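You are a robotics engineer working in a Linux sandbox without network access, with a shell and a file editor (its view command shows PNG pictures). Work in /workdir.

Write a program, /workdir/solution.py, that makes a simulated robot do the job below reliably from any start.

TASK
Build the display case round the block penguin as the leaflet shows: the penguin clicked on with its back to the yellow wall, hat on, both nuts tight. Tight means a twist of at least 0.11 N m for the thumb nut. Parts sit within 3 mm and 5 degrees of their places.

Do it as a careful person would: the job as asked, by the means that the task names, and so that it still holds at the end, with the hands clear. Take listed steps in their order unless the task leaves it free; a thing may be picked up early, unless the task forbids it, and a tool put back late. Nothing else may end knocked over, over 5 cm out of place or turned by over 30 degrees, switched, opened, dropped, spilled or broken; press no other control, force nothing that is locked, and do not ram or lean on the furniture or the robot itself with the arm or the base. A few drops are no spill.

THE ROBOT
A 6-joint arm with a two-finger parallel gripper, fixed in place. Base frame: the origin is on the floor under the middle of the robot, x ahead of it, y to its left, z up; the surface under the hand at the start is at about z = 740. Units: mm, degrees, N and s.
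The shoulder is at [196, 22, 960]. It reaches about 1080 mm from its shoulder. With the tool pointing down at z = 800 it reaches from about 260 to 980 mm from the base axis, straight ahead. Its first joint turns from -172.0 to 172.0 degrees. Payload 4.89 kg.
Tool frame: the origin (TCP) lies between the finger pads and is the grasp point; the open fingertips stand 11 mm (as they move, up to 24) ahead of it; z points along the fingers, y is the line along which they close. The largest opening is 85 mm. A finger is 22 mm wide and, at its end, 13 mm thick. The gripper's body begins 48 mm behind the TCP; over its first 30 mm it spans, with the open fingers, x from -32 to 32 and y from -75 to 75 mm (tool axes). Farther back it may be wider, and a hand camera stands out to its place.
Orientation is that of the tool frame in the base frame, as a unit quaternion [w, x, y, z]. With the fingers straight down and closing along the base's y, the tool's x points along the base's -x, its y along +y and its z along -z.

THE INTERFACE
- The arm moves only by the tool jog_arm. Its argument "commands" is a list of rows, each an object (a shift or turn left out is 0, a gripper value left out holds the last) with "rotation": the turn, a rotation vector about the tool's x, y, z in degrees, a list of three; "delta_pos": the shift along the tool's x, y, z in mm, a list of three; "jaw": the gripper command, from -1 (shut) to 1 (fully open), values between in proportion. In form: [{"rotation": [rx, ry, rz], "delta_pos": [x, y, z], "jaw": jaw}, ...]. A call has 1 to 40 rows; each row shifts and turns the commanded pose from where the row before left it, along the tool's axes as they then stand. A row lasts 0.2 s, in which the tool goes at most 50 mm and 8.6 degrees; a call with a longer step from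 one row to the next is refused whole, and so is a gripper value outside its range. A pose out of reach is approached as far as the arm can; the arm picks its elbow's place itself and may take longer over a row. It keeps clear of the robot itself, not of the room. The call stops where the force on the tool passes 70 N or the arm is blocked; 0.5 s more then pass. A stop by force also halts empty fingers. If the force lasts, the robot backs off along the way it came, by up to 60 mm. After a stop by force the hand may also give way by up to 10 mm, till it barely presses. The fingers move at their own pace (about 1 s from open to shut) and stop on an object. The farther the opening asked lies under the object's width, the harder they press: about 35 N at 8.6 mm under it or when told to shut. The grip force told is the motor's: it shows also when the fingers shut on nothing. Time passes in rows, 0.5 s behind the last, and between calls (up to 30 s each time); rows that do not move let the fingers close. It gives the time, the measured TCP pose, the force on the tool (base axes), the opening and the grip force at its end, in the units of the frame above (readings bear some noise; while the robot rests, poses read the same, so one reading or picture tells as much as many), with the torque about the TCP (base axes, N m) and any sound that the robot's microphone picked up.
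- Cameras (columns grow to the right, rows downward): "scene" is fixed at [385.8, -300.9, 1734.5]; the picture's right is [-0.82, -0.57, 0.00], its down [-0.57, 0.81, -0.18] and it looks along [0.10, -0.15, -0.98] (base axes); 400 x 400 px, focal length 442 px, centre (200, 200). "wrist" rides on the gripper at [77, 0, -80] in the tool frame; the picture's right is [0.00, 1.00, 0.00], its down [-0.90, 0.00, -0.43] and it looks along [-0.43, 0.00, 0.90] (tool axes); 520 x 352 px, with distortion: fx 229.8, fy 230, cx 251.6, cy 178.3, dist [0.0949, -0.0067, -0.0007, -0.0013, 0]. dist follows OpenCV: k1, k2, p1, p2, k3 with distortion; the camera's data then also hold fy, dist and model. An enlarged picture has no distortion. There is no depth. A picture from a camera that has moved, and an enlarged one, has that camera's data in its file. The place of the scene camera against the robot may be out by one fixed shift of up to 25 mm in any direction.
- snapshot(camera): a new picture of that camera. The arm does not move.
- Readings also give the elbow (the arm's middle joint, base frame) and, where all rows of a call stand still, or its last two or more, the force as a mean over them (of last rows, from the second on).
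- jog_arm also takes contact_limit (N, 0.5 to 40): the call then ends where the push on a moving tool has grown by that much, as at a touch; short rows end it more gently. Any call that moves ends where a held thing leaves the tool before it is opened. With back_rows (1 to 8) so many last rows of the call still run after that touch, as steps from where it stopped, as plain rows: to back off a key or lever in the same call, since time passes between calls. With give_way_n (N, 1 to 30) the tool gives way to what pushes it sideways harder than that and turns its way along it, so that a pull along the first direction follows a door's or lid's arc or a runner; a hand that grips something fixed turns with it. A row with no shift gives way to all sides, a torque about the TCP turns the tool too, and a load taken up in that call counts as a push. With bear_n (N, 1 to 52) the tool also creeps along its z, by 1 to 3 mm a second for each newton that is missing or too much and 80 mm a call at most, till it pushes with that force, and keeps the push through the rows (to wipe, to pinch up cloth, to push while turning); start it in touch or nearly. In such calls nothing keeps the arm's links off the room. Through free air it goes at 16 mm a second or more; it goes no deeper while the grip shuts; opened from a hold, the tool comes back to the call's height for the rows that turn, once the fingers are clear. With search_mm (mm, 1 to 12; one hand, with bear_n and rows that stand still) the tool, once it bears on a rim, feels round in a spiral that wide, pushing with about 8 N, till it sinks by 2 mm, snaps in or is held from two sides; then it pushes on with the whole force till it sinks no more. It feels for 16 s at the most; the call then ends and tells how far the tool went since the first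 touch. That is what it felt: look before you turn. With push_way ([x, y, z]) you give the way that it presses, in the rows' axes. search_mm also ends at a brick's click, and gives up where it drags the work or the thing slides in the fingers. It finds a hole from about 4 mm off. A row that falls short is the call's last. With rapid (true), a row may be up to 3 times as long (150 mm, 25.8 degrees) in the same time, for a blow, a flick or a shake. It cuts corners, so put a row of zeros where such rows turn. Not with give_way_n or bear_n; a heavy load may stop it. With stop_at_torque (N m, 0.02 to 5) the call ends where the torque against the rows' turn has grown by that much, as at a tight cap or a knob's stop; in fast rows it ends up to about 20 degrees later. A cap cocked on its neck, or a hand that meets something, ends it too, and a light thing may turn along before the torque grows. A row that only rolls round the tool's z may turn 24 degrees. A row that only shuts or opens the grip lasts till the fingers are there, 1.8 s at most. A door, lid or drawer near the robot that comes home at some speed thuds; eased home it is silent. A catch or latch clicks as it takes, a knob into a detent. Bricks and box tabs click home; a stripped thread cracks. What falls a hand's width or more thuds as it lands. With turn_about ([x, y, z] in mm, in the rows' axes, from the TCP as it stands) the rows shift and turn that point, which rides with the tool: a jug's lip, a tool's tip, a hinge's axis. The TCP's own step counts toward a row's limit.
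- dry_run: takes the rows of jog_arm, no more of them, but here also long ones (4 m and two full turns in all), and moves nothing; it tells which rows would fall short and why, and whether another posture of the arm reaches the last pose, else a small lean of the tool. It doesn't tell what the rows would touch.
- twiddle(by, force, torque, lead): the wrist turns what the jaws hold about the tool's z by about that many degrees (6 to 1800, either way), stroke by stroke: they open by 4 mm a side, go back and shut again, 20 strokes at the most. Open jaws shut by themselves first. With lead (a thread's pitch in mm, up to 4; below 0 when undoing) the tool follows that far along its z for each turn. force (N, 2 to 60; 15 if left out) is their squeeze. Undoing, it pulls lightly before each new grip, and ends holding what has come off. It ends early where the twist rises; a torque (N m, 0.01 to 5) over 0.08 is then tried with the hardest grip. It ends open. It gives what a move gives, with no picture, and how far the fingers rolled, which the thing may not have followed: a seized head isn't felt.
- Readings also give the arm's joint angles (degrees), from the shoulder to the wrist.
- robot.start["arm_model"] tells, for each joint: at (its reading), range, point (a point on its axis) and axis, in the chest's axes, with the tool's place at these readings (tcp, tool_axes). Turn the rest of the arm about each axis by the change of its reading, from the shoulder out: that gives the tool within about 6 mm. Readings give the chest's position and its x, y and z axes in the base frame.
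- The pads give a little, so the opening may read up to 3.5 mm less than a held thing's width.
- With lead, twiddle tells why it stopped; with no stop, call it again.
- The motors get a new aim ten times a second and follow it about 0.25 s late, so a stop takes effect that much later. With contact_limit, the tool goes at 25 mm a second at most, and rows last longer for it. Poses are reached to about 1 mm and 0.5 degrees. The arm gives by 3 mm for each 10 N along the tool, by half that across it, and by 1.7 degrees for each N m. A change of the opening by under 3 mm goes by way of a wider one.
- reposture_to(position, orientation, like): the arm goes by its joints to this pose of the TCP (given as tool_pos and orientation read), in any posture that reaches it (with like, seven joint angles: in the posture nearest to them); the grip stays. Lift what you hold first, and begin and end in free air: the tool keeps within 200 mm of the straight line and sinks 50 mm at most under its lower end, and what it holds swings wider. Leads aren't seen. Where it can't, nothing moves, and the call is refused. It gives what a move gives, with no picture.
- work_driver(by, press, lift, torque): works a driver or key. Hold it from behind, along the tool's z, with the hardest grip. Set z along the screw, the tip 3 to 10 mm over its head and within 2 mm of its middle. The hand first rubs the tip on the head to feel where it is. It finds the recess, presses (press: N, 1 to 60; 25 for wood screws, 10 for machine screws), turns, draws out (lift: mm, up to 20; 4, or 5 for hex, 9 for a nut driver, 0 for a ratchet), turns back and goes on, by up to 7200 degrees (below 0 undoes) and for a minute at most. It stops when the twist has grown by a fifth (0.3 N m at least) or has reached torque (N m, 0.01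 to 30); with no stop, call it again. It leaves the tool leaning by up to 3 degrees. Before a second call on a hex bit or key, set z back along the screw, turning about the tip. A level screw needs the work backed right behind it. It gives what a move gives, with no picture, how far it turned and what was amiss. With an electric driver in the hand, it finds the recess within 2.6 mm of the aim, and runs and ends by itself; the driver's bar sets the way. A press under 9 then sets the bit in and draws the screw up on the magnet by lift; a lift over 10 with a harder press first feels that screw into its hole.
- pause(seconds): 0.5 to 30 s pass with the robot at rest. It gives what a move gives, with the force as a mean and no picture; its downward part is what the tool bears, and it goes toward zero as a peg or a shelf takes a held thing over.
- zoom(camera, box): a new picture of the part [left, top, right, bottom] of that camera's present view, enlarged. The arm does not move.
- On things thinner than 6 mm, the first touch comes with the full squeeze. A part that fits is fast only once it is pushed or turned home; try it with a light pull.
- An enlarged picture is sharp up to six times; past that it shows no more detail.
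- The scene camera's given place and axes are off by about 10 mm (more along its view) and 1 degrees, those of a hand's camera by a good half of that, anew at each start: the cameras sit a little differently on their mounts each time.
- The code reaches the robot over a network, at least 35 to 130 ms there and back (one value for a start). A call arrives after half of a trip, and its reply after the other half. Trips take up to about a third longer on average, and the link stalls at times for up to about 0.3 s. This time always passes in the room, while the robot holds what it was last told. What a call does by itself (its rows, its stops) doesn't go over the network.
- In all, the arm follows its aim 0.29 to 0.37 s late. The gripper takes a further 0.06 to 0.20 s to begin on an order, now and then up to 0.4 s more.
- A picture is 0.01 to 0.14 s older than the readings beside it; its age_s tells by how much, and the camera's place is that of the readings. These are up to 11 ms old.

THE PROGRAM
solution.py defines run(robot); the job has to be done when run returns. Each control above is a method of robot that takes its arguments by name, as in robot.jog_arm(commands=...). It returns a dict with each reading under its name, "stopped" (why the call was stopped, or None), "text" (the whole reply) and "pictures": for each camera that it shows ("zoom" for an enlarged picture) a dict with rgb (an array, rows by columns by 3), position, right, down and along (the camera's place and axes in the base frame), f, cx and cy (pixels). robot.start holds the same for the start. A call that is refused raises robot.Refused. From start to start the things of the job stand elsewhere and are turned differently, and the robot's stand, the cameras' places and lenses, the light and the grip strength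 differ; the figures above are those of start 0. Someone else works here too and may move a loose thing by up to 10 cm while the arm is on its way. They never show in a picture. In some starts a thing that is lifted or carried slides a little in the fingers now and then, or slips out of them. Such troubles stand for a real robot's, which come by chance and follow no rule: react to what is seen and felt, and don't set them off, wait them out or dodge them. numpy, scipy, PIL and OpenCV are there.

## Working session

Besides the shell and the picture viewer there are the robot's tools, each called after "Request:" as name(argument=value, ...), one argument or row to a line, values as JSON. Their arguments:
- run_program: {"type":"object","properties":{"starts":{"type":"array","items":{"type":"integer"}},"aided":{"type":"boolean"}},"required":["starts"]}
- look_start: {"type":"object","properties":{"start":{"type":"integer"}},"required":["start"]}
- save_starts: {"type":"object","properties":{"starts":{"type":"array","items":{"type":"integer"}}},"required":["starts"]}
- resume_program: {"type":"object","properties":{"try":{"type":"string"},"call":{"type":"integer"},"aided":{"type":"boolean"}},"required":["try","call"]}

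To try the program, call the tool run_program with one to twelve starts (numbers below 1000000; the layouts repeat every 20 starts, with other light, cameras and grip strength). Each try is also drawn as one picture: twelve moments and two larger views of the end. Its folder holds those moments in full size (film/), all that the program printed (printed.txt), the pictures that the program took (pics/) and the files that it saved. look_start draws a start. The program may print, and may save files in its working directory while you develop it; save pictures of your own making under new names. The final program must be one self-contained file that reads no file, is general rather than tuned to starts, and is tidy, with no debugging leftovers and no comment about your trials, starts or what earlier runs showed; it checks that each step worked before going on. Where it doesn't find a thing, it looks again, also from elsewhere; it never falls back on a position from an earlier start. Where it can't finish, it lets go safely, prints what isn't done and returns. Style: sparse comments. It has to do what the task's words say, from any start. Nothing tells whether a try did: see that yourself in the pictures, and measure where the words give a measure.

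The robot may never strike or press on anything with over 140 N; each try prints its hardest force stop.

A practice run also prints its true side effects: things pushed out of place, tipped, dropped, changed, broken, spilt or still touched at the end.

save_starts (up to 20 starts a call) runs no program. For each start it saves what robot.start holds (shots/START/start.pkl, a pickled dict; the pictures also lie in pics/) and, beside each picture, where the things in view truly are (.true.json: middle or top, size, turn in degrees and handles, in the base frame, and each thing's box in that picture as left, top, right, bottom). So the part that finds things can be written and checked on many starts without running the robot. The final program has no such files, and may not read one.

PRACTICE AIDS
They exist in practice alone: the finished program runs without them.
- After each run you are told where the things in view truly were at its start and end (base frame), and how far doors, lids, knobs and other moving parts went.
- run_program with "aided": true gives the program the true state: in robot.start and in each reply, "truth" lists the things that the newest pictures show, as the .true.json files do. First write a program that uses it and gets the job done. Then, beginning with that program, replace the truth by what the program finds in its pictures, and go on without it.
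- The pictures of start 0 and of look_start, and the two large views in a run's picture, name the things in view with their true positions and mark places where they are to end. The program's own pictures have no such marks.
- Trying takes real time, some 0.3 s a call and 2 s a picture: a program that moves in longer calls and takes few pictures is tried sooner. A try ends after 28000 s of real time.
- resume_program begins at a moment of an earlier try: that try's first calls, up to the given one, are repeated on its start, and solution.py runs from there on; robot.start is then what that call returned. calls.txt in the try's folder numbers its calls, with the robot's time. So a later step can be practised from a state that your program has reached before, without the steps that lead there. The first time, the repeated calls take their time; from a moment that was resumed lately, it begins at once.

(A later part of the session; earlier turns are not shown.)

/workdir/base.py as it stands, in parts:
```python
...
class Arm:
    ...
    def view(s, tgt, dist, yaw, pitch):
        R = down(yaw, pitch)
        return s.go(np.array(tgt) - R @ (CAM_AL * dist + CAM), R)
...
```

```bash
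mkdir -p /workdir/src; cd /workdir; cat > src/a_geom.py <<'E'
"""Builds the display case round the block penguin.

Every part is a model of convex solids. The models are found in the wrist camera's pictures by
colour, fitted to their edges, and used again to keep the hand clear of its surroundings.
"""
import itertools

import cv2
import numpy as np
from scipy import ndimage
from scipy.spatial import ConvexHull
from scipy.spatial.transform import Rotation


# ---------------------------------------------------------------- geometry

def rot(v):
    return Rotation.from_rotvec(v, degrees=True).as_matrix()


def rotvec(R):
    return Rotation.from_matrix(R[:3, :3]).as_rotvec(degrees=True)


def frame(p=(0, 0, 0), R=None):
    T = np.eye(4)
    T[:3, 3] = p
    if R is not None:
        T[:3, :3] = R
    return T


def shift(x=0.0, y=0.0, z=0.0):
    return frame((x, y, z))


def turn(x=0.0, y=0.0, z=0.0):
    return frame(R=rot([x, y, z]))


def inv(T):
    return frame(-T[:3, :3].T @ T[:3, 3], T[:3, :3].T)


def apply(T, P):
    return np.asarray(P, float) @ T[:3, :3].T + T[:3, 3]


def unit(v):
    return v / np.maximum(np.linalg.norm(v, axis=-1, keepdims=True), 1e-9)


def wrap(a, period=360.0):
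    return (a + period / 2) % period - period / 2


def yaw_of(T):
    return np.degrees(np.arctan2(T[1, 0], T[0, 0]))


def tilt_of(T):
    return np.degrees(np.arccos(np.clip(abs(T[2, 2]), 0, 1)))


def gap(A, B):
    return np.linalg.norm(A[:3, 3] - B[:3, 3])


class Solid:
    """A convex piece of one colour."""

    def __init__(self, points, colour, creases=False, edges=True):
        self.points, self.colour, self.creases = np.asarray(points, float), colour, creases
        hull = ConvexHull(self.points)
        eq = hull.equations
        self.planes = eq[np.unique(eq.round(5), axis=0, return_index=True)[1]]
        self.facets = self.points[hull.simplices], eq[:, :3]
        self.edges = [(*self.points[np.delete(hull.simplices[i], k)], eq[i, :3], eq[j, :3])
                      for i in range(len(eq)) for k, j in enumerate(hull.neighbors[i])
                      if edges and i < j and eq[i, :3] @ eq[j, :3] < 0.9999]


def box(x, y, z, colour=None, bevel=0.0, **options):
    x, y, z = [(-s, s) if np.isscalar(s) else sorted(s) for s in (x, y, z)]
    points = [(a, b, c) for a in x for b in y for c in (z[0], z[1] - bevel)]
    if bevel:
        points += [(a, b, z[1]) for a in (x[0] + bevel, x[1] - bevel) for b in (y[0] + bevel, y[1] - bevel)]
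    return Solid(points, colour, **options)


def lathe(x, y, profile, colour, sides=24, **options):
    angles = np.arange(sides) * 2 * np.pi / sides
    return Solid([(x + r * np.cos(a), y + r * np.sin(a), z) for r, z in profile for a in angles], colour, **options)


class Model:
    def __init__(self, solids, step=2.0):
        self.solids = solids
        self.planes = np.vstack([s.planes for s in solids])
        self.starts = np.cumsum([0] + [len(s.planes) for s in solids[:-1]])
        self.colours = np.array([s.colour for s in solids])
        self.corners = np.vstack([s.points for s in solids])
        self.centre = (self.corners.min(0) + self.corners.max(0)) / 2
        self.radius = np.linalg.norm(self.corners - self.centre, axis=1).max()
        rows = []
        for i, s in enumerate(solids):
            for a, b, n1, n2 in s.edges:
                length = np.linalg.norm(b - a)
                count = int(np.clip(length / step + 0.53, 1, 30))
                if length > 0.45:
                    rows += [(*(a + (b - a) * (k + 0.5) / count), *(b - a) / length, *n1, *n2, i, s.creases)
                             for k in range(count)]
        self.samples = np.array(rows).reshape(-1, 14)

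    def depth(self, P):
        """Signed distance (a lower bound) from each point to each solid."""
        return np.maximum.reduceat(P @ self.planes[:, :3].T + self.planes[:, 3], self.starts, axis=1)

    def cast(self, eye, P, grow=0.0):
        """Where the rays from eye to P (0 to 1) enter each solid; inf where they miss."""
        start = self.planes[:, :3] @ eye + self.planes[:, 3] - grow
        rate = (P - eye) @ self.planes[:, :3].T
        rate[np.abs(rate) < 1e-9] = 1e-9
        t = -start / rate
        enter = np.maximum.reduceat(np.where(rate < 0, t, 0), self.starts, axis=1)
        leave = np.minimum.reduceat(np.where(rate > 0, t, np.inf), self.starts, axis=1)
        return np.where(enter < leave, enter, np.inf)
E
cat > src/c_fit.py <<'E'


# ---------------------------------------------------------------- pictures and edge fitting

class View:
    """A wrist picture, with the hand's pose and the camera's corrected mount."""

    def __init__(self, picture, camera, opening):
        self.camera, self.opening = camera, opening
        self.rgb = np.asarray(picture['rgb'], np.float32)
        self.smooth = cv2.GaussianBlur(self.rgb, (0, 0), 0.7)
        self.f, self.c = picture['f'], np.array([picture['cx'], picture['cy']]) - 0.5
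        self.hand = stated_pose(picture) @ inv(camera.stated)

    @property
    def pose(self):
        return self.hand @ self.camera.mount

    @property
    def eye(self):
        return self.pose[:3, 3]

    def project(self, P):
        X = apply(inv(self.pose), P)
        return X[..., :2] / np.maximum(X[..., 2:], 1e-3) * self.f + self.c

    def rays(self, uv):
        d = (np.asarray(uv, float) - self.c) / self.f
        return np.concatenate([d, np.ones_like(d[..., :1])], -1) @ self.pose[:3, :3].T

    def on_plane(self, uv, z):
        d = self.rays(uv)
        return self.eye + d * (z - self.eye[2]) / d[..., 2:]

    def inside(self, uv, margin=2):
        h, w = self.rgb.shape[:2]
        return (uv.min(-1) > margin) & (uv[..., 0] < w - 1 - margin) & (uv[..., 1] < h - 1 - margin)

    def unhidden(self, P, others=()):
        free = np.ones(len(P), bool)
        for model, T in [(hand_model(round(self.opening)), self.hand), *others]:
            free &= model.cast(apply(inv(T), self.eye), apply(inv(T), P), 0.6).min(1) > 1
        return free


def stated_pose(picture):
    u, _, vt = np.linalg.svd(np.array([picture['right'], picture['down'], picture['along']], float).T)
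    return frame(picture['position'], u @ vt)


def sample(image, uv):
    uv = uv.astype(np.float32)
    return cv2.remap(image, uv[..., 0], uv[..., 1], cv2.INTER_LINEAR, borderMode=cv2.BORDER_REPLICATE)


def visible_edges(model, T, view, others, ground):
    """Edge points to be seen: index, outward direction and the colour step (zero if unknown)."""
    eye = apply(inv(T), view.eye)
    S = model.samples
    ray = unit(S[:, :3] - eye)
    front1, front2 = (ray * S[:, 6:9]).sum(1) < 0, (ray * S[:, 9:12]).sum(1) < 0
    outline = front1 != front2
    crease = front1 & front2 & (S[:, 13] > 0) & ((S[:, 6:9] * S[:, 9:12]).sum(1) < 0.5)
    index = np.flatnonzero((outline | crease) & view.inside(view.project(apply(T, S[:, :3])), 4)
                           & (np.abs((ray * S[:, 3:6]).sum(1)) < 0.995))
    S, ray, outline = S[index], ray[index], outline[index]
    P, own = S[:, :3], S[:, 12].astype(int)
    out = unit(np.cross(ray, S[:, 3:6]))
    out *= np.sign((out * (S[:, 6:9] + S[:, 9:12])).sum(1) + 1e-9)[:, None]
    inner, outer = model.cast(eye, P - 0.03 * out), model.cast(eye, P + 0.03 * out)
    reach = np.linalg.norm(P - eye, axis=1)
    near = np.where(np.isfinite(inner.min(1)), inner.min(1), 9)
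    keep = (np.abs(near - 1) * reach < 0.8) & (inner.argmin(1) == own) & ((outer.min(1) - 1) * reach > -0.8)
    behind = np.where(np.isfinite(outer.min(1)), model.colours[outer.argmin(1)], ground or '')
    apart = (np.minimum(outer.min(1), 9) - 1) * reach > 1.5
    step = np.array([colour_step(a, b) for a, b in zip(model.colours[own], behind)]).reshape(-1, 3)
    step[~outline] = 0
    keep &= step.any(1) | ((S[:, 13] > 0) & (apart | ~outline)) | ((behind == '') & outline)
    keep &= view.unhidden(apply(T, P), others)
    return index[keep], out[keep], step[keep]


class Profiles:
    """The edge strength across each visible model edge, and how a change of pose moves it."""

    def __init__(self, model, T, view, reach, pivot, others, ground):
        self.index, out, step = visible_edges(model, T, view, others, ground)
        S = model.samples[self.index]
        to_camera = inv(view.pose) @ T
        X = apply(to_camera, S[:, :3])
        uv = view.project(apply(T, S[:, :3]))
        along = unit(view.project(apply(T, S[:, :3] + 0.1 * S[:, 3:6])) - uv)
        normal = along[:, ::-1] * [1, -1]
        normal *= np.sign(((view.project(apply(T, S[:, :3] + 0.1 * out)) - uv) * normal).sum(1))[:, None]
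        self.pixel = X[:, 2] / view.f
        self.uv, self.normal = uv, normal
        g = np.c_[normal, -(normal * X[:, :2]).sum(1) / X[:, 2]]
        h = g @ to_camera[:3, :3]
        self.J = np.c_[h, np.radians(np.cross(S[:, :3] - pivot, h)), -g, -np.radians(np.cross(X, g))]
        self.offsets = np.linspace(-reach, reach, 81)
        if not len(S):
            self.strength = np.zeros((0, 81))
            return
        at = uv[:, None] + normal[:, None] * (self.offsets / self.pixel[:, None])[..., None]
        half = np.maximum(0.7, reach / 60 / self.pixel)[:, None, None] * normal[:, None]
        change = sum(sample(view.smooth, at - half + k * along[:, None])
                     - sample(view.smooth, at + half + k * along[:, None]) for k in (-2, 0, 2)) / 3
        known = step.any(1)[:, None]
        strength = np.where(known, np.maximum((change * step[:, None]).sum(2), 0), np.linalg.norm(change, axis=2))
        self.strength = strength * view.inside(at, 1)


class Fit:
    def __init__(self, T, share, count, spread):
        self.T, self.share, self.count, self.spread = T, share, count, spread

    def good(self, share=0.6, count=25):
        return self.share >= share and self.count >= count


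def best_shift(J, strength, offsets, sigma):
    """The pose change that lays most edges on strong picture edges, by a shrinking random search."""
    rng = np.random.default_rng(0)
    cell = offsets[1] - offsets[0]
    score = strength / (0.5 * strength.max(1, keepdims=True) + 0.5 * strength + 5)
    rows = np.arange(len(J))
    pool, spread = np.zeros((1, 6)), np.minimum(sigma, 0.5 * offsets[-1] / (np.sqrt((J ** 2).mean(0)) + 1e-9))
    for width, count in ((5, 2500), (5, 800), (3, 800), (3, 600), (1, 500), (1, 400)):
        table = ndimage.uniform_filter1d(ndimage.maximum_filter1d(score, width, axis=1), 3, axis=1)
        table = np.pad(table, ((0, 0), (1, 1)))
        pool = np.vstack([pool, pool[rng.integers(len(pool), size=count)] + rng.normal(size=(count, 6)) * spread])
        at = np.clip(np.rint((pool @ J.T - offsets[0]) / cell).astype(int) + 1, 0, table.shape[1] - 1)
        total = table[rows, at].mean(1) - 0.002 * ((pool / sigma) ** 2).sum(1)
        pool, spread = pool[np.argsort(-total)[:12]], spread * 0.5
    return pool[0]


def nearest_peaks(strength, offsets, expected, width):
    left, mid, right = strength[:, :-2], strength[:, 1:-1], strength[:, 2:]
    peak = (mid >= left) & (mid > right) & (mid > 3)
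    where = offsets[1:-1] + (offsets[1] - offsets[0]) * 0.5 * (right - left) / np.maximum(2 * mid - left - right, 1e-6)
    merit = peak * mid * np.exp(-0.5 * ((where - expected[:, None]) / width[:, None]) ** 2)
    rows, k = np.arange(len(mid)), merit.argmax(1)
    return where[rows, k], np.where(merit[rows, k] > 0.05, mid[rows, k], 0)


def fit_edges(model, T, views, sigma, reach=3.0, pivot=(0, 0, 0), others=(), ground='board', prior=None,
              calibrate=False, tight=0.25):
    """Fits the model's pose to the pictures. sigma bounds shift and turn in the model's axes."""
    pivot, sigma = np.asarray(pivot, float), np.maximum(sigma, 1e-3)
    prior, camera = T if prior is None else prior, views[0].camera
    free = 12 if calibrate else 6
    weight0 = 1 / np.r_[sigma, 6, 6, 6, 1, 1, 1][:free] ** 2
    stages = [(reach, True)] * (reach > 1.6) + [(reach / 2.5, True)] * (reach > 5)
    stages += [(min(reach, 2.0), False), (1.2, False)]
    for span, search in stages:
        sets = [Profiles(model, T, v, span, pivot, others, ground) for v in views]
        J, strength, pixel = [np.concatenate([getattr(s, k) for s in sets]) for k in ('J', 'strength', 'pixel')]
        if len(J) < 8:
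            return Fit(T, 0.0, 0, np.full(6, np.inf))
        offsets, J = sets[0].offsets, J[:, :free]
        D, E = shift(*-pivot) @ inv(T) @ prior @ shift(*pivot), inv(camera.mount) @ camera.stated
        home = np.r_[D[:3, 3], rotvec(D), E[:3, 3], rotvec(E)][:free]
        delta = np.zeros(free)
        if search and not calibrate:
            few = slice(None, None, len(J) // 500 + 1)
            delta[:6] = best_shift(J[few], strength[few], offsets, sigma)
        first = span / 2 if calibrate else max(span / 6, 0.4)
        for width in np.geomspace(first, tight if span < 2.1 else first / 2, 6):
            width = np.hypot(width, 0.4 * pixel)
            where, height = nearest_peaks(strength, offsets, J @ delta, 1.5 * width)
            miss = (where - J @ delta) / width
            w = height / (height + 12) / (1 + miss ** 2) ** 2 / (0.3 ** 2 + pixel ** 2)
            H = J.T @ (J * w[:, None]) + np.diag(weight0)
            delta = np.linalg.solve(H, J.T @ (w * where) + weight0 * home)
        T = T @ shift(*pivot) @ frame(delta[:3], rot(delta[3:6])) @ shift(*-pivot)
        if calibrate:
            camera.mount = camera.mount @ frame(delta[6:9], rot(delta[9:]))
    hit = (height > 4) & (np.abs(where - J @ delta) < np.hypot(1.4 * tight, 0.7 * pixel))
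    return Fit(T, hit.mean(), int(hit.sum()), np.sqrt(np.diag(np.linalg.inv(H)))[:6])
E
cat > src/b_models.py <<'E'


# ---------------------------------------------------------------- the parts

RGB = dict(dark=(45, 45, 48), floor=(150, 150, 148), metal=(150, 152, 160), peg=(125, 127, 135), gold=(175, 135, 30),
           red=(150, 35, 35), white=(200, 200, 200), board=(175, 175, 175), wood=(165, 120, 80), pane=(150, 165, 175),
           hole=(25, 22, 20))


def colour_step(front, behind):
    if not behind:
        return np.zeros(3)
    a, b = np.array(RGB[front], float), np.array(RGB[behind], float)
    d = a - b
    tint = d - d.mean()
    if np.linalg.norm(tint) > 45 and min(a.max(), b.max()) > 100:
        return unit(tint)
    return unit(d) if np.linalg.norm(d) > 110 else np.zeros(3)


def tip_reach(opening):
    """How far the fingertips stand ahead of the TCP."""
    return np.sqrt(57.0 ** 2 - (opening / 2 - 5.2) ** 2) - 32.3


_hands = {}


def hand_model(opening):
    if opening not in _hands:
        y, z = opening / 2, tip_reach(opening)
        solids = [box(32, 45, (-85, -48)), box(39, 42, (-260, -78)), box((64, 98), 15, (-110, -72)),
                  box((30, 70), 5, (-112, -90))]
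        for s in (-1, 1):
            solids += [box(11, (s * y, s * (y + 7.5)), (z - 38, z)),
                       box(8, (s * (y + 7), s * (y + 13.5)), (z - 38, z - 4)),
                       box(14, (s * (y + 10), s * (y + 33)), (z - 58, z - 39)),
                       box(14, (s * 60, s * 75), (-95, -30)),
                       Solid([(a, s * (b + c), d) for a in (-19.5, 19.5) for c in (-6, 6)
                              for b, d in ((y + 7.5, z - 38), (y + 7.5, z - 46), (12.7, -78))], None)]
        _hands[opening] = Model(solids, step=1e3)
    return _hands[opening]
E
cat > dev.py <<'E'
import pickle,glob,sys
def load(*names):
    src=''.join(open(f'/workdir/src/{n}').read() for n in names)
    return compile(src,'solution_src','exec')
exec(load('a_geom.py','b_models.py','c_fit.py'))
np.set_printoptions(precision=2,suppress=True,linewidth=170)
class Cam:
    def __init__(s,start):
        q=start['orientation'];H=frame(start['tool_pos'],Rotation.from_quat([*q[1:],q[0]]).as_matrix())
        s.stated=inv(H)@stated_pose(start['pictures']['wrist']);s.mount=s.stated.copy()
def overlay(items,v,sc=2,others=(),ground='board'):
    im=cv2.resize(v.rgb[:,:,::-1].astype(np.uint8),None,fx=sc,fy=sc,interpolation=cv2.INTER_CUBIC)
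    for m,T in items:
        i,o,st=visible_edges(m,T,v,others,ground)
        for u,k in zip(v.project(apply(T,m.samples[i,:3])),st.any(1)):
            cv2.circle(im,tuple(np.rint(((u+.5)*sc-.5)*8).astype(int)),9,(0,255,0) if k else (255,0,255),-1,cv2.LINE_AA,3)
    return im
def grid(ims,cols,out):
    H=max(i.shape[0] for i in ims);W=max(i.shape[1] for i in ims)
    r=[np.pad(i,((0,H-i.shape[0]),(0,W-i.shape[1]),(0,0))) for i in ims]
    while len(r)%cols:r.append(r[0]*0)
    cv2.imwrite(out,np.vstack([np.hstack(r[i:i+cols]) for i in range(0,len(r),cols)]))
def dimfit(build,D,keys,T,views,sig,cal=False,spans=(3,2,1.2,1,1),ground='board',width=None):
    cam=views[0].camera
    for span in spans:
        m=build(D);Js=[];S=[];px=[]
        ms=[build({**D,k:D[k]+1e-3}) for k in keys]
        for v in views:
            p=Profiles(m,T,v,span,np.zeros(3),(),ground)
            cols=[]
            for m2 in ms:
                P=m.samples[p.index]
                dist=np.linalg.norm(P[:,None,:3]-m2.samples[None,:,:3],axis=2)+(P[:,None,12]!=m2.samples[None,:,12])+1-np.abs(P[:,3:6]@m2.samples[:,3:6].T)
                d=(m2.samples[dist.argmin(1),:3]-P[:,:3])/1e-3
                d[np.abs(d).max(1)>5]=0
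                cols.append((p.J[:,:3]*d).sum(1))
            Js.append(np.column_stack([p.J]+cols));S.append(p.strength);px.append(p.pixel)
        J=np.vstack(Js);S=np.vstack(S);px=np.concatenate(px)
        w0=1/np.r_[np.maximum(sig,1e-3),np.array([6,6,6,1,1,1])*(1 if cal else 1e-4),[3]*len(keys)]**2
        dl=np.zeros(J.shape[1])
        for wd in np.geomspace(span/2,max(span/6,0.15),8):
            wd=np.hypot(wd,.4*px)
            wh,h=nearest_peaks(S,p.offsets,J@dl,1.5*wd);mi=(wh-J@dl)/wd
            w=h/(h+12)/(1+mi**2)**2/(0.3**2+px**2)
            H=J.T@(J*w[:,None])+np.diag(w0);dl=np.linalg.solve(H,J.T@(w*wh))
        T=T@frame(dl[:3],rot(dl[3:6]));cam.mount=cam.mount@frame(dl[6:9],rot(dl[9:12]))
        D={**D,**{k:D[k]+x for k,x in zip(keys,dl[12:])}}
        r=(wh-J@dl)[h>4]
    sd=np.sqrt(np.diag(np.linalg.inv(H)));E=inv(cam.stated)@cam.mount
    print('n',len(J),'med',np.median(np.abs(r)).round(3),'T',T[:3,3],yaw_of(T).round(2),tilt_of(T).round(2),'cam',E[:3,3],rotvec(E),'sd',sd[:12])
    print({k:(round(float(D[k]),2),round(float(s),2)) for k,s in zip(keys,sd[12:])})
    return D,T
E
cat > g1.py <<'E'
from dev import *
cam=Cam(pickle.load(open('shots/0/start.pkl','rb')))
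def V(n,run='004'): return View(pickle.load(open(f'runs/{run}_start0/{n}.pkl','rb'))['pic'],cam,85)
def post(x,y,z0,z1,D):
    h,s,c=D['ph'],D['slot'],D['core']
    return [box((x+a*s,x+a*h),(y+b*s,y+b*h),(z0,z1),'metal',creases=True) for a in(-1,1) for b in(-1,1)]+[box((x-c,x+c),(y-c,y+c),(z0,z1-0.01),'metal',creases=True)]
def build(D):
    r=D['rod'];zb=D['zb']
    S=[box(D['half'],D['half'],(0,zb),'dark',bevel=0.6),box(D['fa'],D['fb'],(zb,D['zf']),'floor'),box(D['fb'],D['fa'],(zb,D['zf']-0.01),'floor'),
       box(D['peg'],D['peg'],(D['zf'],D['zp']),'peg',bevel=1.3,creases=True),box(40,(r-D['wt'],r+D['wt']),(zb,D['zw']),'gold')]
    for a in(-1,1):
        S+=post(a*r,r,zb,D['zt'],D)
        S+=[lathe(a*r,-r,[(D['rr'],zb),(D['rr'],D['zr']-1.5),(D['rr']-1,D['zr'])],'metal',12,creases=True)]
        S+=[lathe(a*r,r,[(D['rr'],zb),(D['rr'],D['zr2']-1.5),(D['rr']-1,D['zr2'])],'metal',12,creases=True)]
    return Model(S)
D=dict(half=62,zb=16,zf=18,fa=43,fb=36,peg=7.5,zp=26,rod=46,wt=1.5,zw=115,zt=116,ph=9,slot=2.1,core=5.5,rr=2.5,zr=135,zr2=126)
T=frame([463,-407,748],rot([0,0,133]))
if __name__=='__main__':
  vs=[V(n) for n in 'pl0 pl1 pl2 pltop plstud plc0 plc1 plc2 plc3'.split()]
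  D,T=dimfit(build,D,['zb','rod','fa','fb'],T,vs[:4],[2,2,0,0,0,2],True,spans=(8,6,4,3))
  D,T=dimfit(build,D,[k for k in D],T,vs,[2,2,0,0,0,2],True,spans=(4,3,2,1.5,1,1))
  grid([overlay([(build(D),T)],v,1.25) for v in vs],3,'v/a.png')
E
time python3 g1.py
```

```text
n 0 med nan T [ 463. -407.  748.] 133.0 0.0 cam [0. 0. 0.] [0. 0. 0.] sd [2. 2. 0. 0. 0. 2. 6. 6. 6. 1. 1. 1.]
{'zb': (16.0, 3.0), 'rod': (46.0, 3.0), 'fa': (43.0, 3.0), 'fb': (36.0, 3.0)}
n 0 med nan T [ 463. -407.  748.] 133.0 0.0 cam [0. 0. 0.] [0. 0. 0.] sd [2. 2. 0. 0. 0. 2. 6. 6. 6. 1. 1. 1.]
{'half': (62.0, 3.0), 'zb': (16.0, 3.0), 'zf': (18.0, 3.0), 'fa': (43.0, 3.0), 'fb': (36.0, 3.0), 'peg': (7.5, 3.0), 'zp': (26.0, 3.0), 'rod': (46.0, 3.0), 'wt': (1.5, 3.0), 'zw': (115.0, 3.0), 'zt': (116.0, 3.0), 'ph': (9.0, 3.0), 'slot': (2.1, 3.0), 'core': (5.5, 3.0), 'rr': (2.5, 3.0), 'zr': (135.0, 3.0), 'zr2': (126.0, 3.0)}
numpy/_core/fromnumeric.py:3860: RuntimeWarning: Mean of empty slice.
  return _methods._mean(a, axis=axis, dtype=dtype,
numpy/_core/_methods.py:144: RuntimeWarning: invalid value encountered in scalar divide
  ret = ret.dtype.type(ret / rcount)

real	0m26.201s
user	0m29.866s
sys	0m1.051s
```

View /workdir/v/a.png

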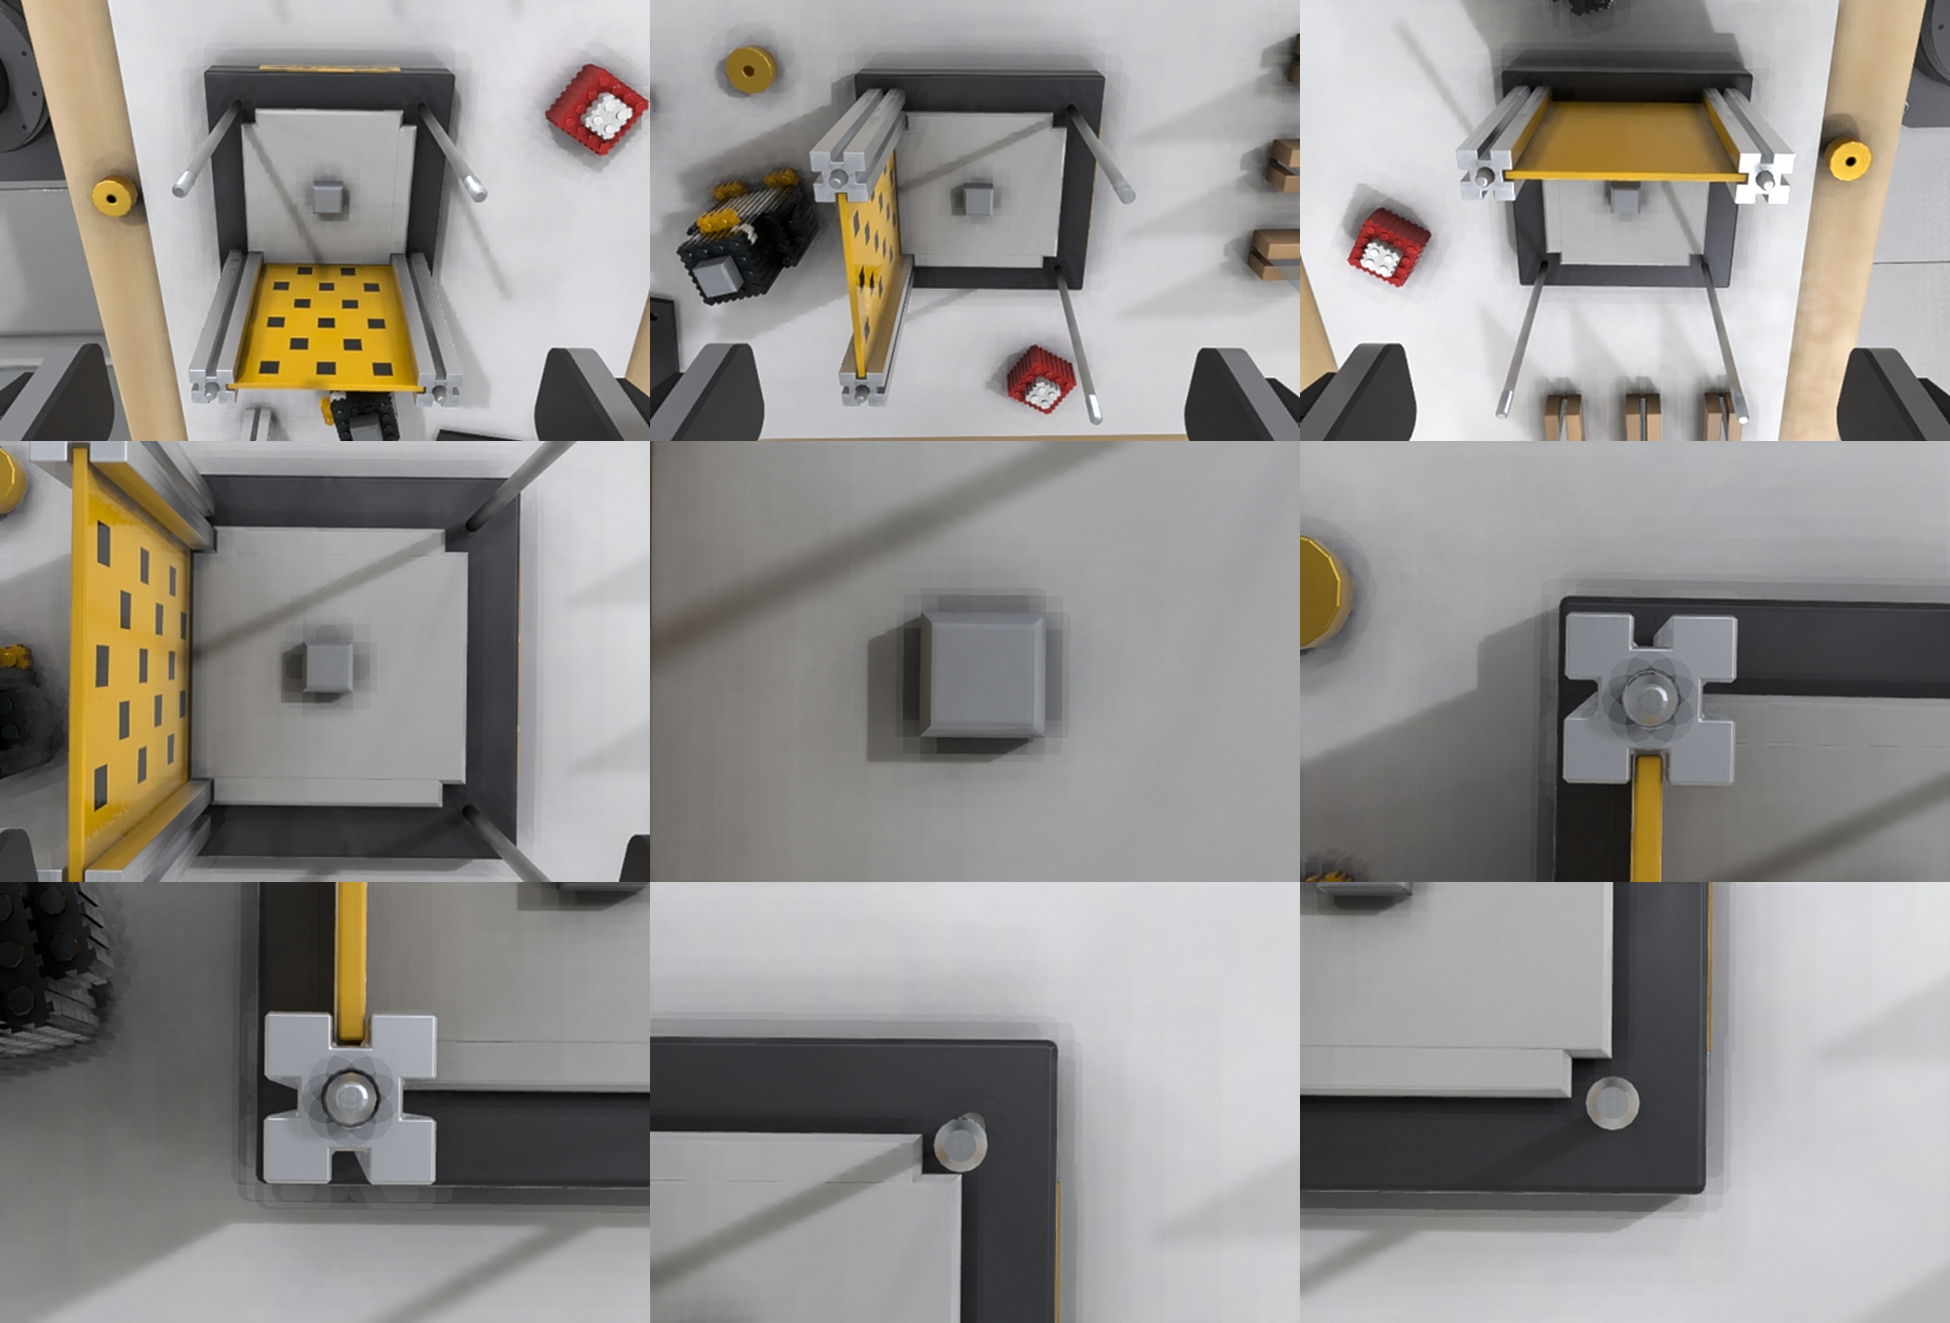

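```bash
cd /workdir; python3 - <<'E'
s=open('src/b_models.py').read()
s=s[:s.index('_hands = {}')]+'''@functools.cache
def hand_model(opening, with_camera=True):
    y, z = opening / 2, tip_reach(opening)
    solids = [box(32, 45, (-85, -48)), box(39, 42, (-260, -78))]
    if with_camera:
        solids += [box((62, 102), 18, (-112, -70)), box((30, 70), 5, (-112, -90))]
    for s in (-1, 1):
        solids += [box(11, (s * y, s * (y + 7.5)), (z - 38, z)),
                   box(8, (s * (y + 7), s * (y + 13.5)), (z - 38, z - 4)),
                   box(14, (s * (y + 10), s * (y + 33)), (z - 58, z - 39)),
                   box(14, (s * 60, s * 75), (-95, -30)),
                   Solid([(a, s * (b + c), d) for a in (-19.5, 19.5) for c in (-6, 6)
                          for b, d in ((y + 7.5, z - 38), (y + 7.5, z - 46), (12.7, -78))], None)]
    return Model(solids, step=1e3)
'''
open('src/b_models.py','w').write(s)
E
sed -i 's/^import itertools/import functools\nimport itertools/' src/a_geom.py; sed -i 's/hand_model(round(self.opening))/hand_model(round(self.opening), False)/' src/c_fit.py; export OMP_NUM_THREADS=1; time python3 g1.py
```

```text
n 3195 med 0.257 T [ 463.47 -407.28  748.  ] 132.73 0.0 cam [ 0.31 -0.24 12.65] [ 0.32 -0.24 -0.48] sd [0.03 0.03 0.   0.   0.   0.11 0.16 0.15 0.22 0.04 0.04 0.1 ]
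{'zb': (14.56, 0.23), 'rod': (45.89, 0.05), 'fa': (44.35, 0.06), 'fb': (36.84, 0.16)}
n 3550 med 0.063 T [ 463.48 -407.37  748.  ] 132.81 0.0 cam [ 0.07 -1.13  9.73] [-0.16 -0.19 -0.5 ] sd [0.03 0.03 0.   0.   0.   0.04 0.09 0.11 0.23 0.03 0.02 0.04]
{'half': (61.68, 0.05), 'zb': (18.9, 0.24), 'zf': (23.17, 0.28), 'fa': (43.94, 0.08), 'fb': (36.58, 0.09), 'peg': (7.74, 0.07), 'zp': (32.28, 0.62), 'rod': (46.06, 0.04), 'wt': (1.4, 0.08), 'zw': (117.86, 0.22), 'zt': (118.92, 0.15), 'ph': (8.86, 0.02), 'slot': (2.12, 0.04), 'core': (5.4, 0.11), 'rr': (2.37, 0.04), 'zr': (134.52, 0.26), 'zr2': (125.08, 0.27)}
real	3m0.169s
user	2m29.993s
sys	0m30.042s
```

View /workdir/v/a.png

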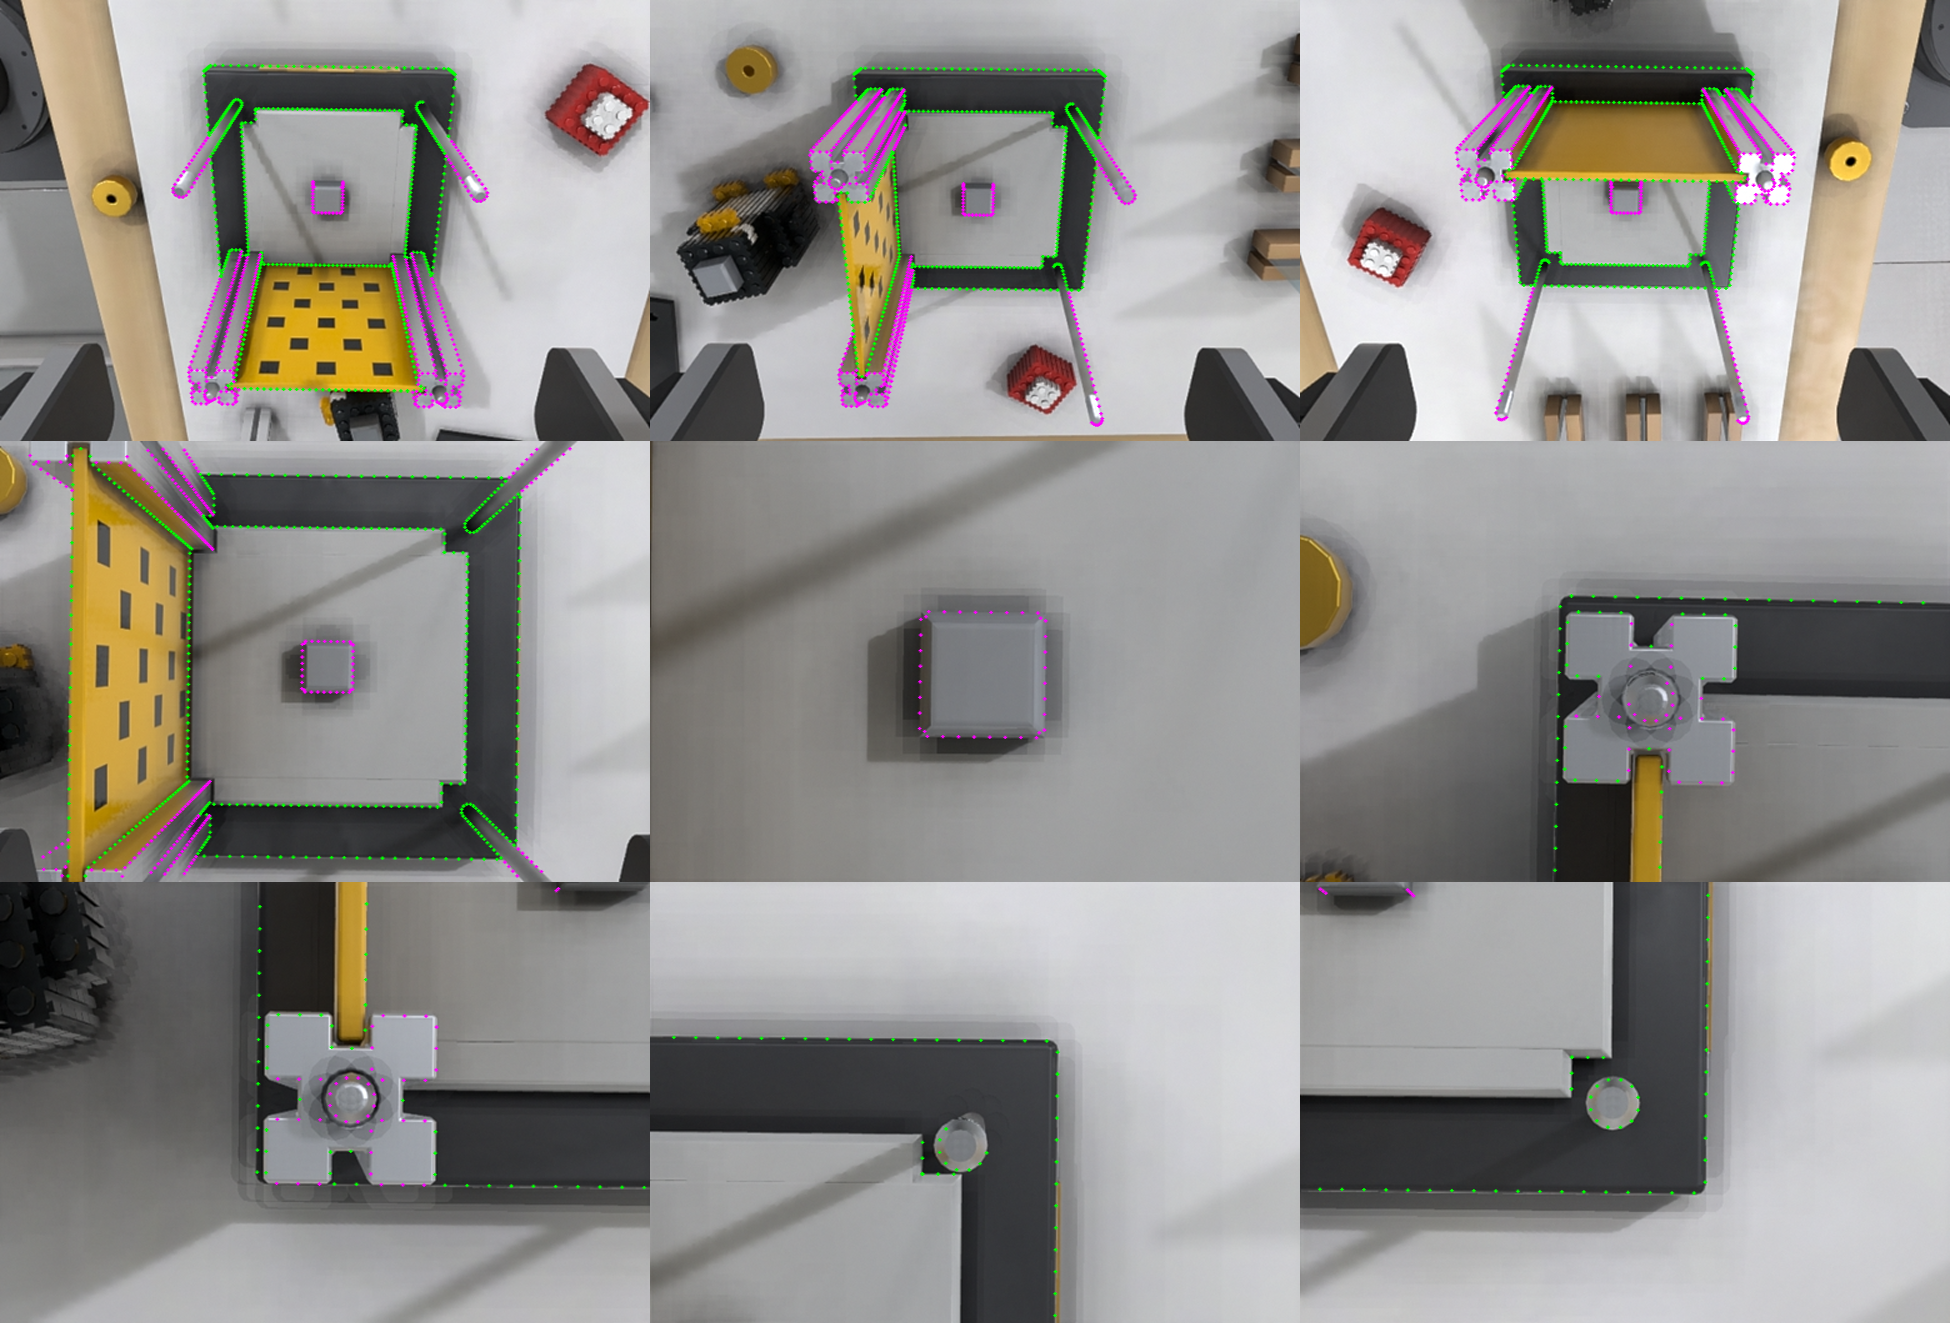

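```bash
cd /workdir; export OMP_NUM_THREADS=1; python3 - <<'E'
s=open('dev.py').read()
s=s.replace("""        ms=[build({**D,k:D[k]+1e-3}) for k in keys]
""","""        from scipy.spatial import cKDTree
        def key(S): 
            t=S[:,3:6]; return np.c_[S[:,:3],S[:,12]*10,np.abs(t)]
        ms=[]
        for k in keys:
            m2=build({**D,k:D[k]+1e-3});d=(m2.samples[cKDTree(key(m2.samples)).query(key(m.samples))[1],:3]-m.samples[:,:3])/1e-3
            d[np.abs(d).max(1)>5]=0;ms.append(d)
""")
a=s.index("            for m2 in ms:");b=s.index("            Js.append")
s=s[:a]+"            cols=[(p.J[:,:3]*d[p.index]).sum(1) for d in ms]\n"+s[b:]
open('dev.py','w').write(s)
s=open('src/c_fit.py').read()
s=s.replace("""    near = np.where(np.isfinite(inner.min(1)), inner.min(1), 9)
    keep = (np.abs(near - 1) * reach < 0.8) & (inner.argmin(1) == own) & ((outer.min(1) - 1) * reach > -0.8)
""","""    keep = np.isfinite(inner.min(1)) & (inner.argmin(1) == own) & ((outer.min(1) - 1) * reach > -0.8)
""")
open('src/c_fit.py','w').write(s)
E
cat > g2.py <<'E'
from g1 import *
vs=[V(n) for n in 'pl0 pl1 pl2 pltop plstud plc0 plc1 plc2 plc3'.split()]
D.update({'half':61.8,'zb':20,'zf':24,'fa':44,'fb':36.6,'peg':7.75,'zp':33,'zw':119,'zt':120,'ph':8.9,'core':5.4,'rr':2.4,'zr':135,'zr2':126})
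cam.mount=cam.stated@frame([0.07,-1.13,9.73],rot([-.16,-.19,-.5]))
T=frame([463.48,-407.37,747.2],rot([0,0,132.81]))
D,T=dimfit(build,D,[k for k in D if k not in('zt',)],T,vs,[2,2,2,0,0,2],True,spans=(2,1.5,1,1))
pickle.dump(cam.mount,open('mount0.pkl','wb'))
# lid
def lid(D):
    r=D['r']
    return Model([box(D['h'],D['h'],(0,D['t']),'dark'),lathe(0,0,[(D['k'],D['t']),(D['k'],D['zk']-1),(D['k']-1,D['zk'])],'gold')]+[lathe(a*r,b*r,[(D['hole'],D['t']-.1),(D['hole'],D['t']+.02)],'hole',16,creases=True) for a in(-1,1) for b in(-1,1)])
Dl,Tl=dimfit(lid,dict(h=58,t=5,k=11,zk=27,r=46,hole=3.3),['t','k','zk','r','hole','h'],frame([361,-682,748],rot([0,0,-147])),[V('lid')],[2,2,0,0,0,2],spans=(3,2,1.5,1))
def peng(D):
    w,h=D['w'],D['h']
    return Model([box(w+8,w,(0,D['zs']),'dark'),box(w,w,(D['zs'],h),'dark'),box(D['peg'],D['peg'],(h,D['zp']),'peg',bevel=1.3),
      box(8,(-w-8,-w),(D['b0'],D['b1']),'gold')]+[x for s in(-1,1) for x in(box((s*8,s*24),(-w-8,-w),(0,D['zf']),'gold'),box((s*(w+8),s*(w+16)),8,(D['w0'],D['w1']),'dark'))])
pv=[V(n) for n in 'pe0 pe1 pe2 pe3 pe4 pe5'.split()]
Dp=dict(w=16,h=67.2,zs=38.4,peg=7.75,zp=75.5,b0=48,b1=57.6,zf=9.6,w0=9.6,w1=28.8)
Tp=frame([386,-505,748],rot([0,0,-123]))@shift(0,4,0)
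Dp,Tp=dimfit(peng,Dp,list(Dp),Tp,pv,[2,2,0,0,0,2],spans=(6,4,3,2,1.5,1))
def hat(D): return Model([box(D['w'],D['w'],(0,D['h']),'red'),box(D['b'],D['b'],(D['h'],D['zb']),'white')])
Dh,Th=dimfit(hat,dict(w=16,h=16,b=8,zb=22.4),['w','h','b','zb'],frame([589,-480,748],rot([0,0,12])),[V('hat'),V('pl0'),V('pl2'),V('pl1')],[2,2,0,0,0,2],spans=(3,2,1.5,1))
def nut(D): return Model([lathe(0,0,[(D['r'],0),(D['r'],D['h']-.5),(D['r']-.5,D['h'])],'gold')])
Dn,Tn=dimfit(nut,dict(r=11.3,h=14),['r','h'],frame([337,-440,748]),[V('nut'),V('postside'),V('pl1'),V('pe2')],[2,2,0,0,0,0],spans=(3,2,1.5,1))
def pst(D): return Model(post(0,0,0,D['z'],D))
Ds,Ts=dimfit(pst,dict(ph=9,slot=2.1,core=5.5,z=100),['ph','slot','core','z'],frame([296,-499,748],rot([0,0,-135])),[V('posttop'),V('postside')],[2,2,0,1,1,2],spans=(3,2,1.5,1))
grid([overlay([(lid(Dl),Tl)],V('lid'),1.25)]+[overlay([(peng(Dp),Tp)],v,1.25) for v in pv[:4]]+[overlay([(hat(Dh),Th)],V('hat'),1.25),overlay([(nut(Dn),Tn)],V('nut'),1.25),overlay([(pst(Ds),Ts)],V('postside'),1.25),overlay([(pst(Ds),Ts)],V('posttop'),1.25)],3,'v/a.png')
E
time python3 g2.py
```

```text
n 3821 med 0.067 T [ 463.48 -407.39  746.98] 132.8 0.0 cam [ 0.03 -1.1   9.54] [-0.15 -0.18 -0.49] sd [0.02 0.03 0.14 0.   0.   0.03 0.09 0.11 0.19 0.03 0.02 0.03]
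{'half': (61.69, 0.05), 'zb': (20.04, 0.24), 'zf': (24.14, 0.23), 'fa': (43.99, 0.04), 'fb': (36.59, 0.09), 'peg': (7.75, 0.07), 'zp': (33.23, 0.61), 'rod': (46.1, 0.03), 'wt': (1.47, 0.06), 'zw': (118.82, 0.2), 'ph': (8.87, 0.02), 'slot': (2.12, 0.04), 'core': (5.42, 0.11), 'rr': (2.35, 0.04), 'zr': (135.66, 0.25), 'zr2': (126.18, 0.28)}
n 224 med 0.03 T [ 361.29 -681.99  748.  ] -146.9 0.0 cam [ 0.03 -1.1   9.54] [-0.15 -0.18 -0.49] sd [0.13 0.54 0.   0.   0.   0.09 0.   0.   0.   0.   0.   0.  ]
{'t': (3.65, 1.37), 'k': (13.1, 0.16), 'zk': (25.69, 1.12), 'r': (46.28, 0.35), 'hole': (3.04, 0.16), 'h': (58.19, 0.5)}
n 1485 med 0.123 T [ 389.49 -507.38  748.  ] -123.25 0.0 cam [ 0.03 -1.1   9.54] [-0.15 -0.18 -0.49] sd [0.03 0.03 0.   0.   0.   0.1  0.   0.   0.   0.   0.   0.  ]
{'w': (16.77, 0.03), 'h': (65.48, 0.12), 'zs': (41.67, 0.31), 'peg': (7.76, 0.04), 'zp': (74.82, 0.16), 'b0': (46.67, 0.36), 'b1': (53.02, 0.23), 'zf': (4.1, 0.43), 'w0': (1.75, 0.58), 'w1': (35.43, 0.27)}
n 508 med 0.068 T [ 589.39 -480.27  748.  ] 11.36 0.0 cam [ 0.03 -1.1   9.54] [-0.15 -0.18 -0.49] sd [0.09 0.1  0.   0.   0.   0.3  0.   0.   0.   0.   0.   0.  ]
{'w': (16.5, 0.07), 'h': (17.27, 0.26), 'b': (8.68, 0.12), 'zb': (23.28, 0.33)}
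n 152 med 0.175 T [ 337.  -440.1  748. ] 0.0 0.0 cam [ 0.03 -1.1   9.54] [-0.15 -0.18 -0.49] sd [0.12 0.1  0.   0.   0.   0.   0.   0.   0.   0.   0.   0.  ]
{'r': (11.04, 0.09), 'h': (13.84, 0.29)}
n 235 med 0.056 T [ 295.78 -498.17  748.  ] -134.93 0.37 cam [ 0.03 -1.1   9.54] [-0.15 -0.18 -0.49] sd [0.13 0.36 0.   0.21 0.08 0.47 0.   0.   0.   0.   0.   0.  ]
{'ph': (8.93, 0.06), 'slot': (2.15, 0.06), 'core': (5.42, 0.19), 'z': (99.12, 0.18)}
real	0m18.142s
user	0m17.351s
sys	0m0.648s
```

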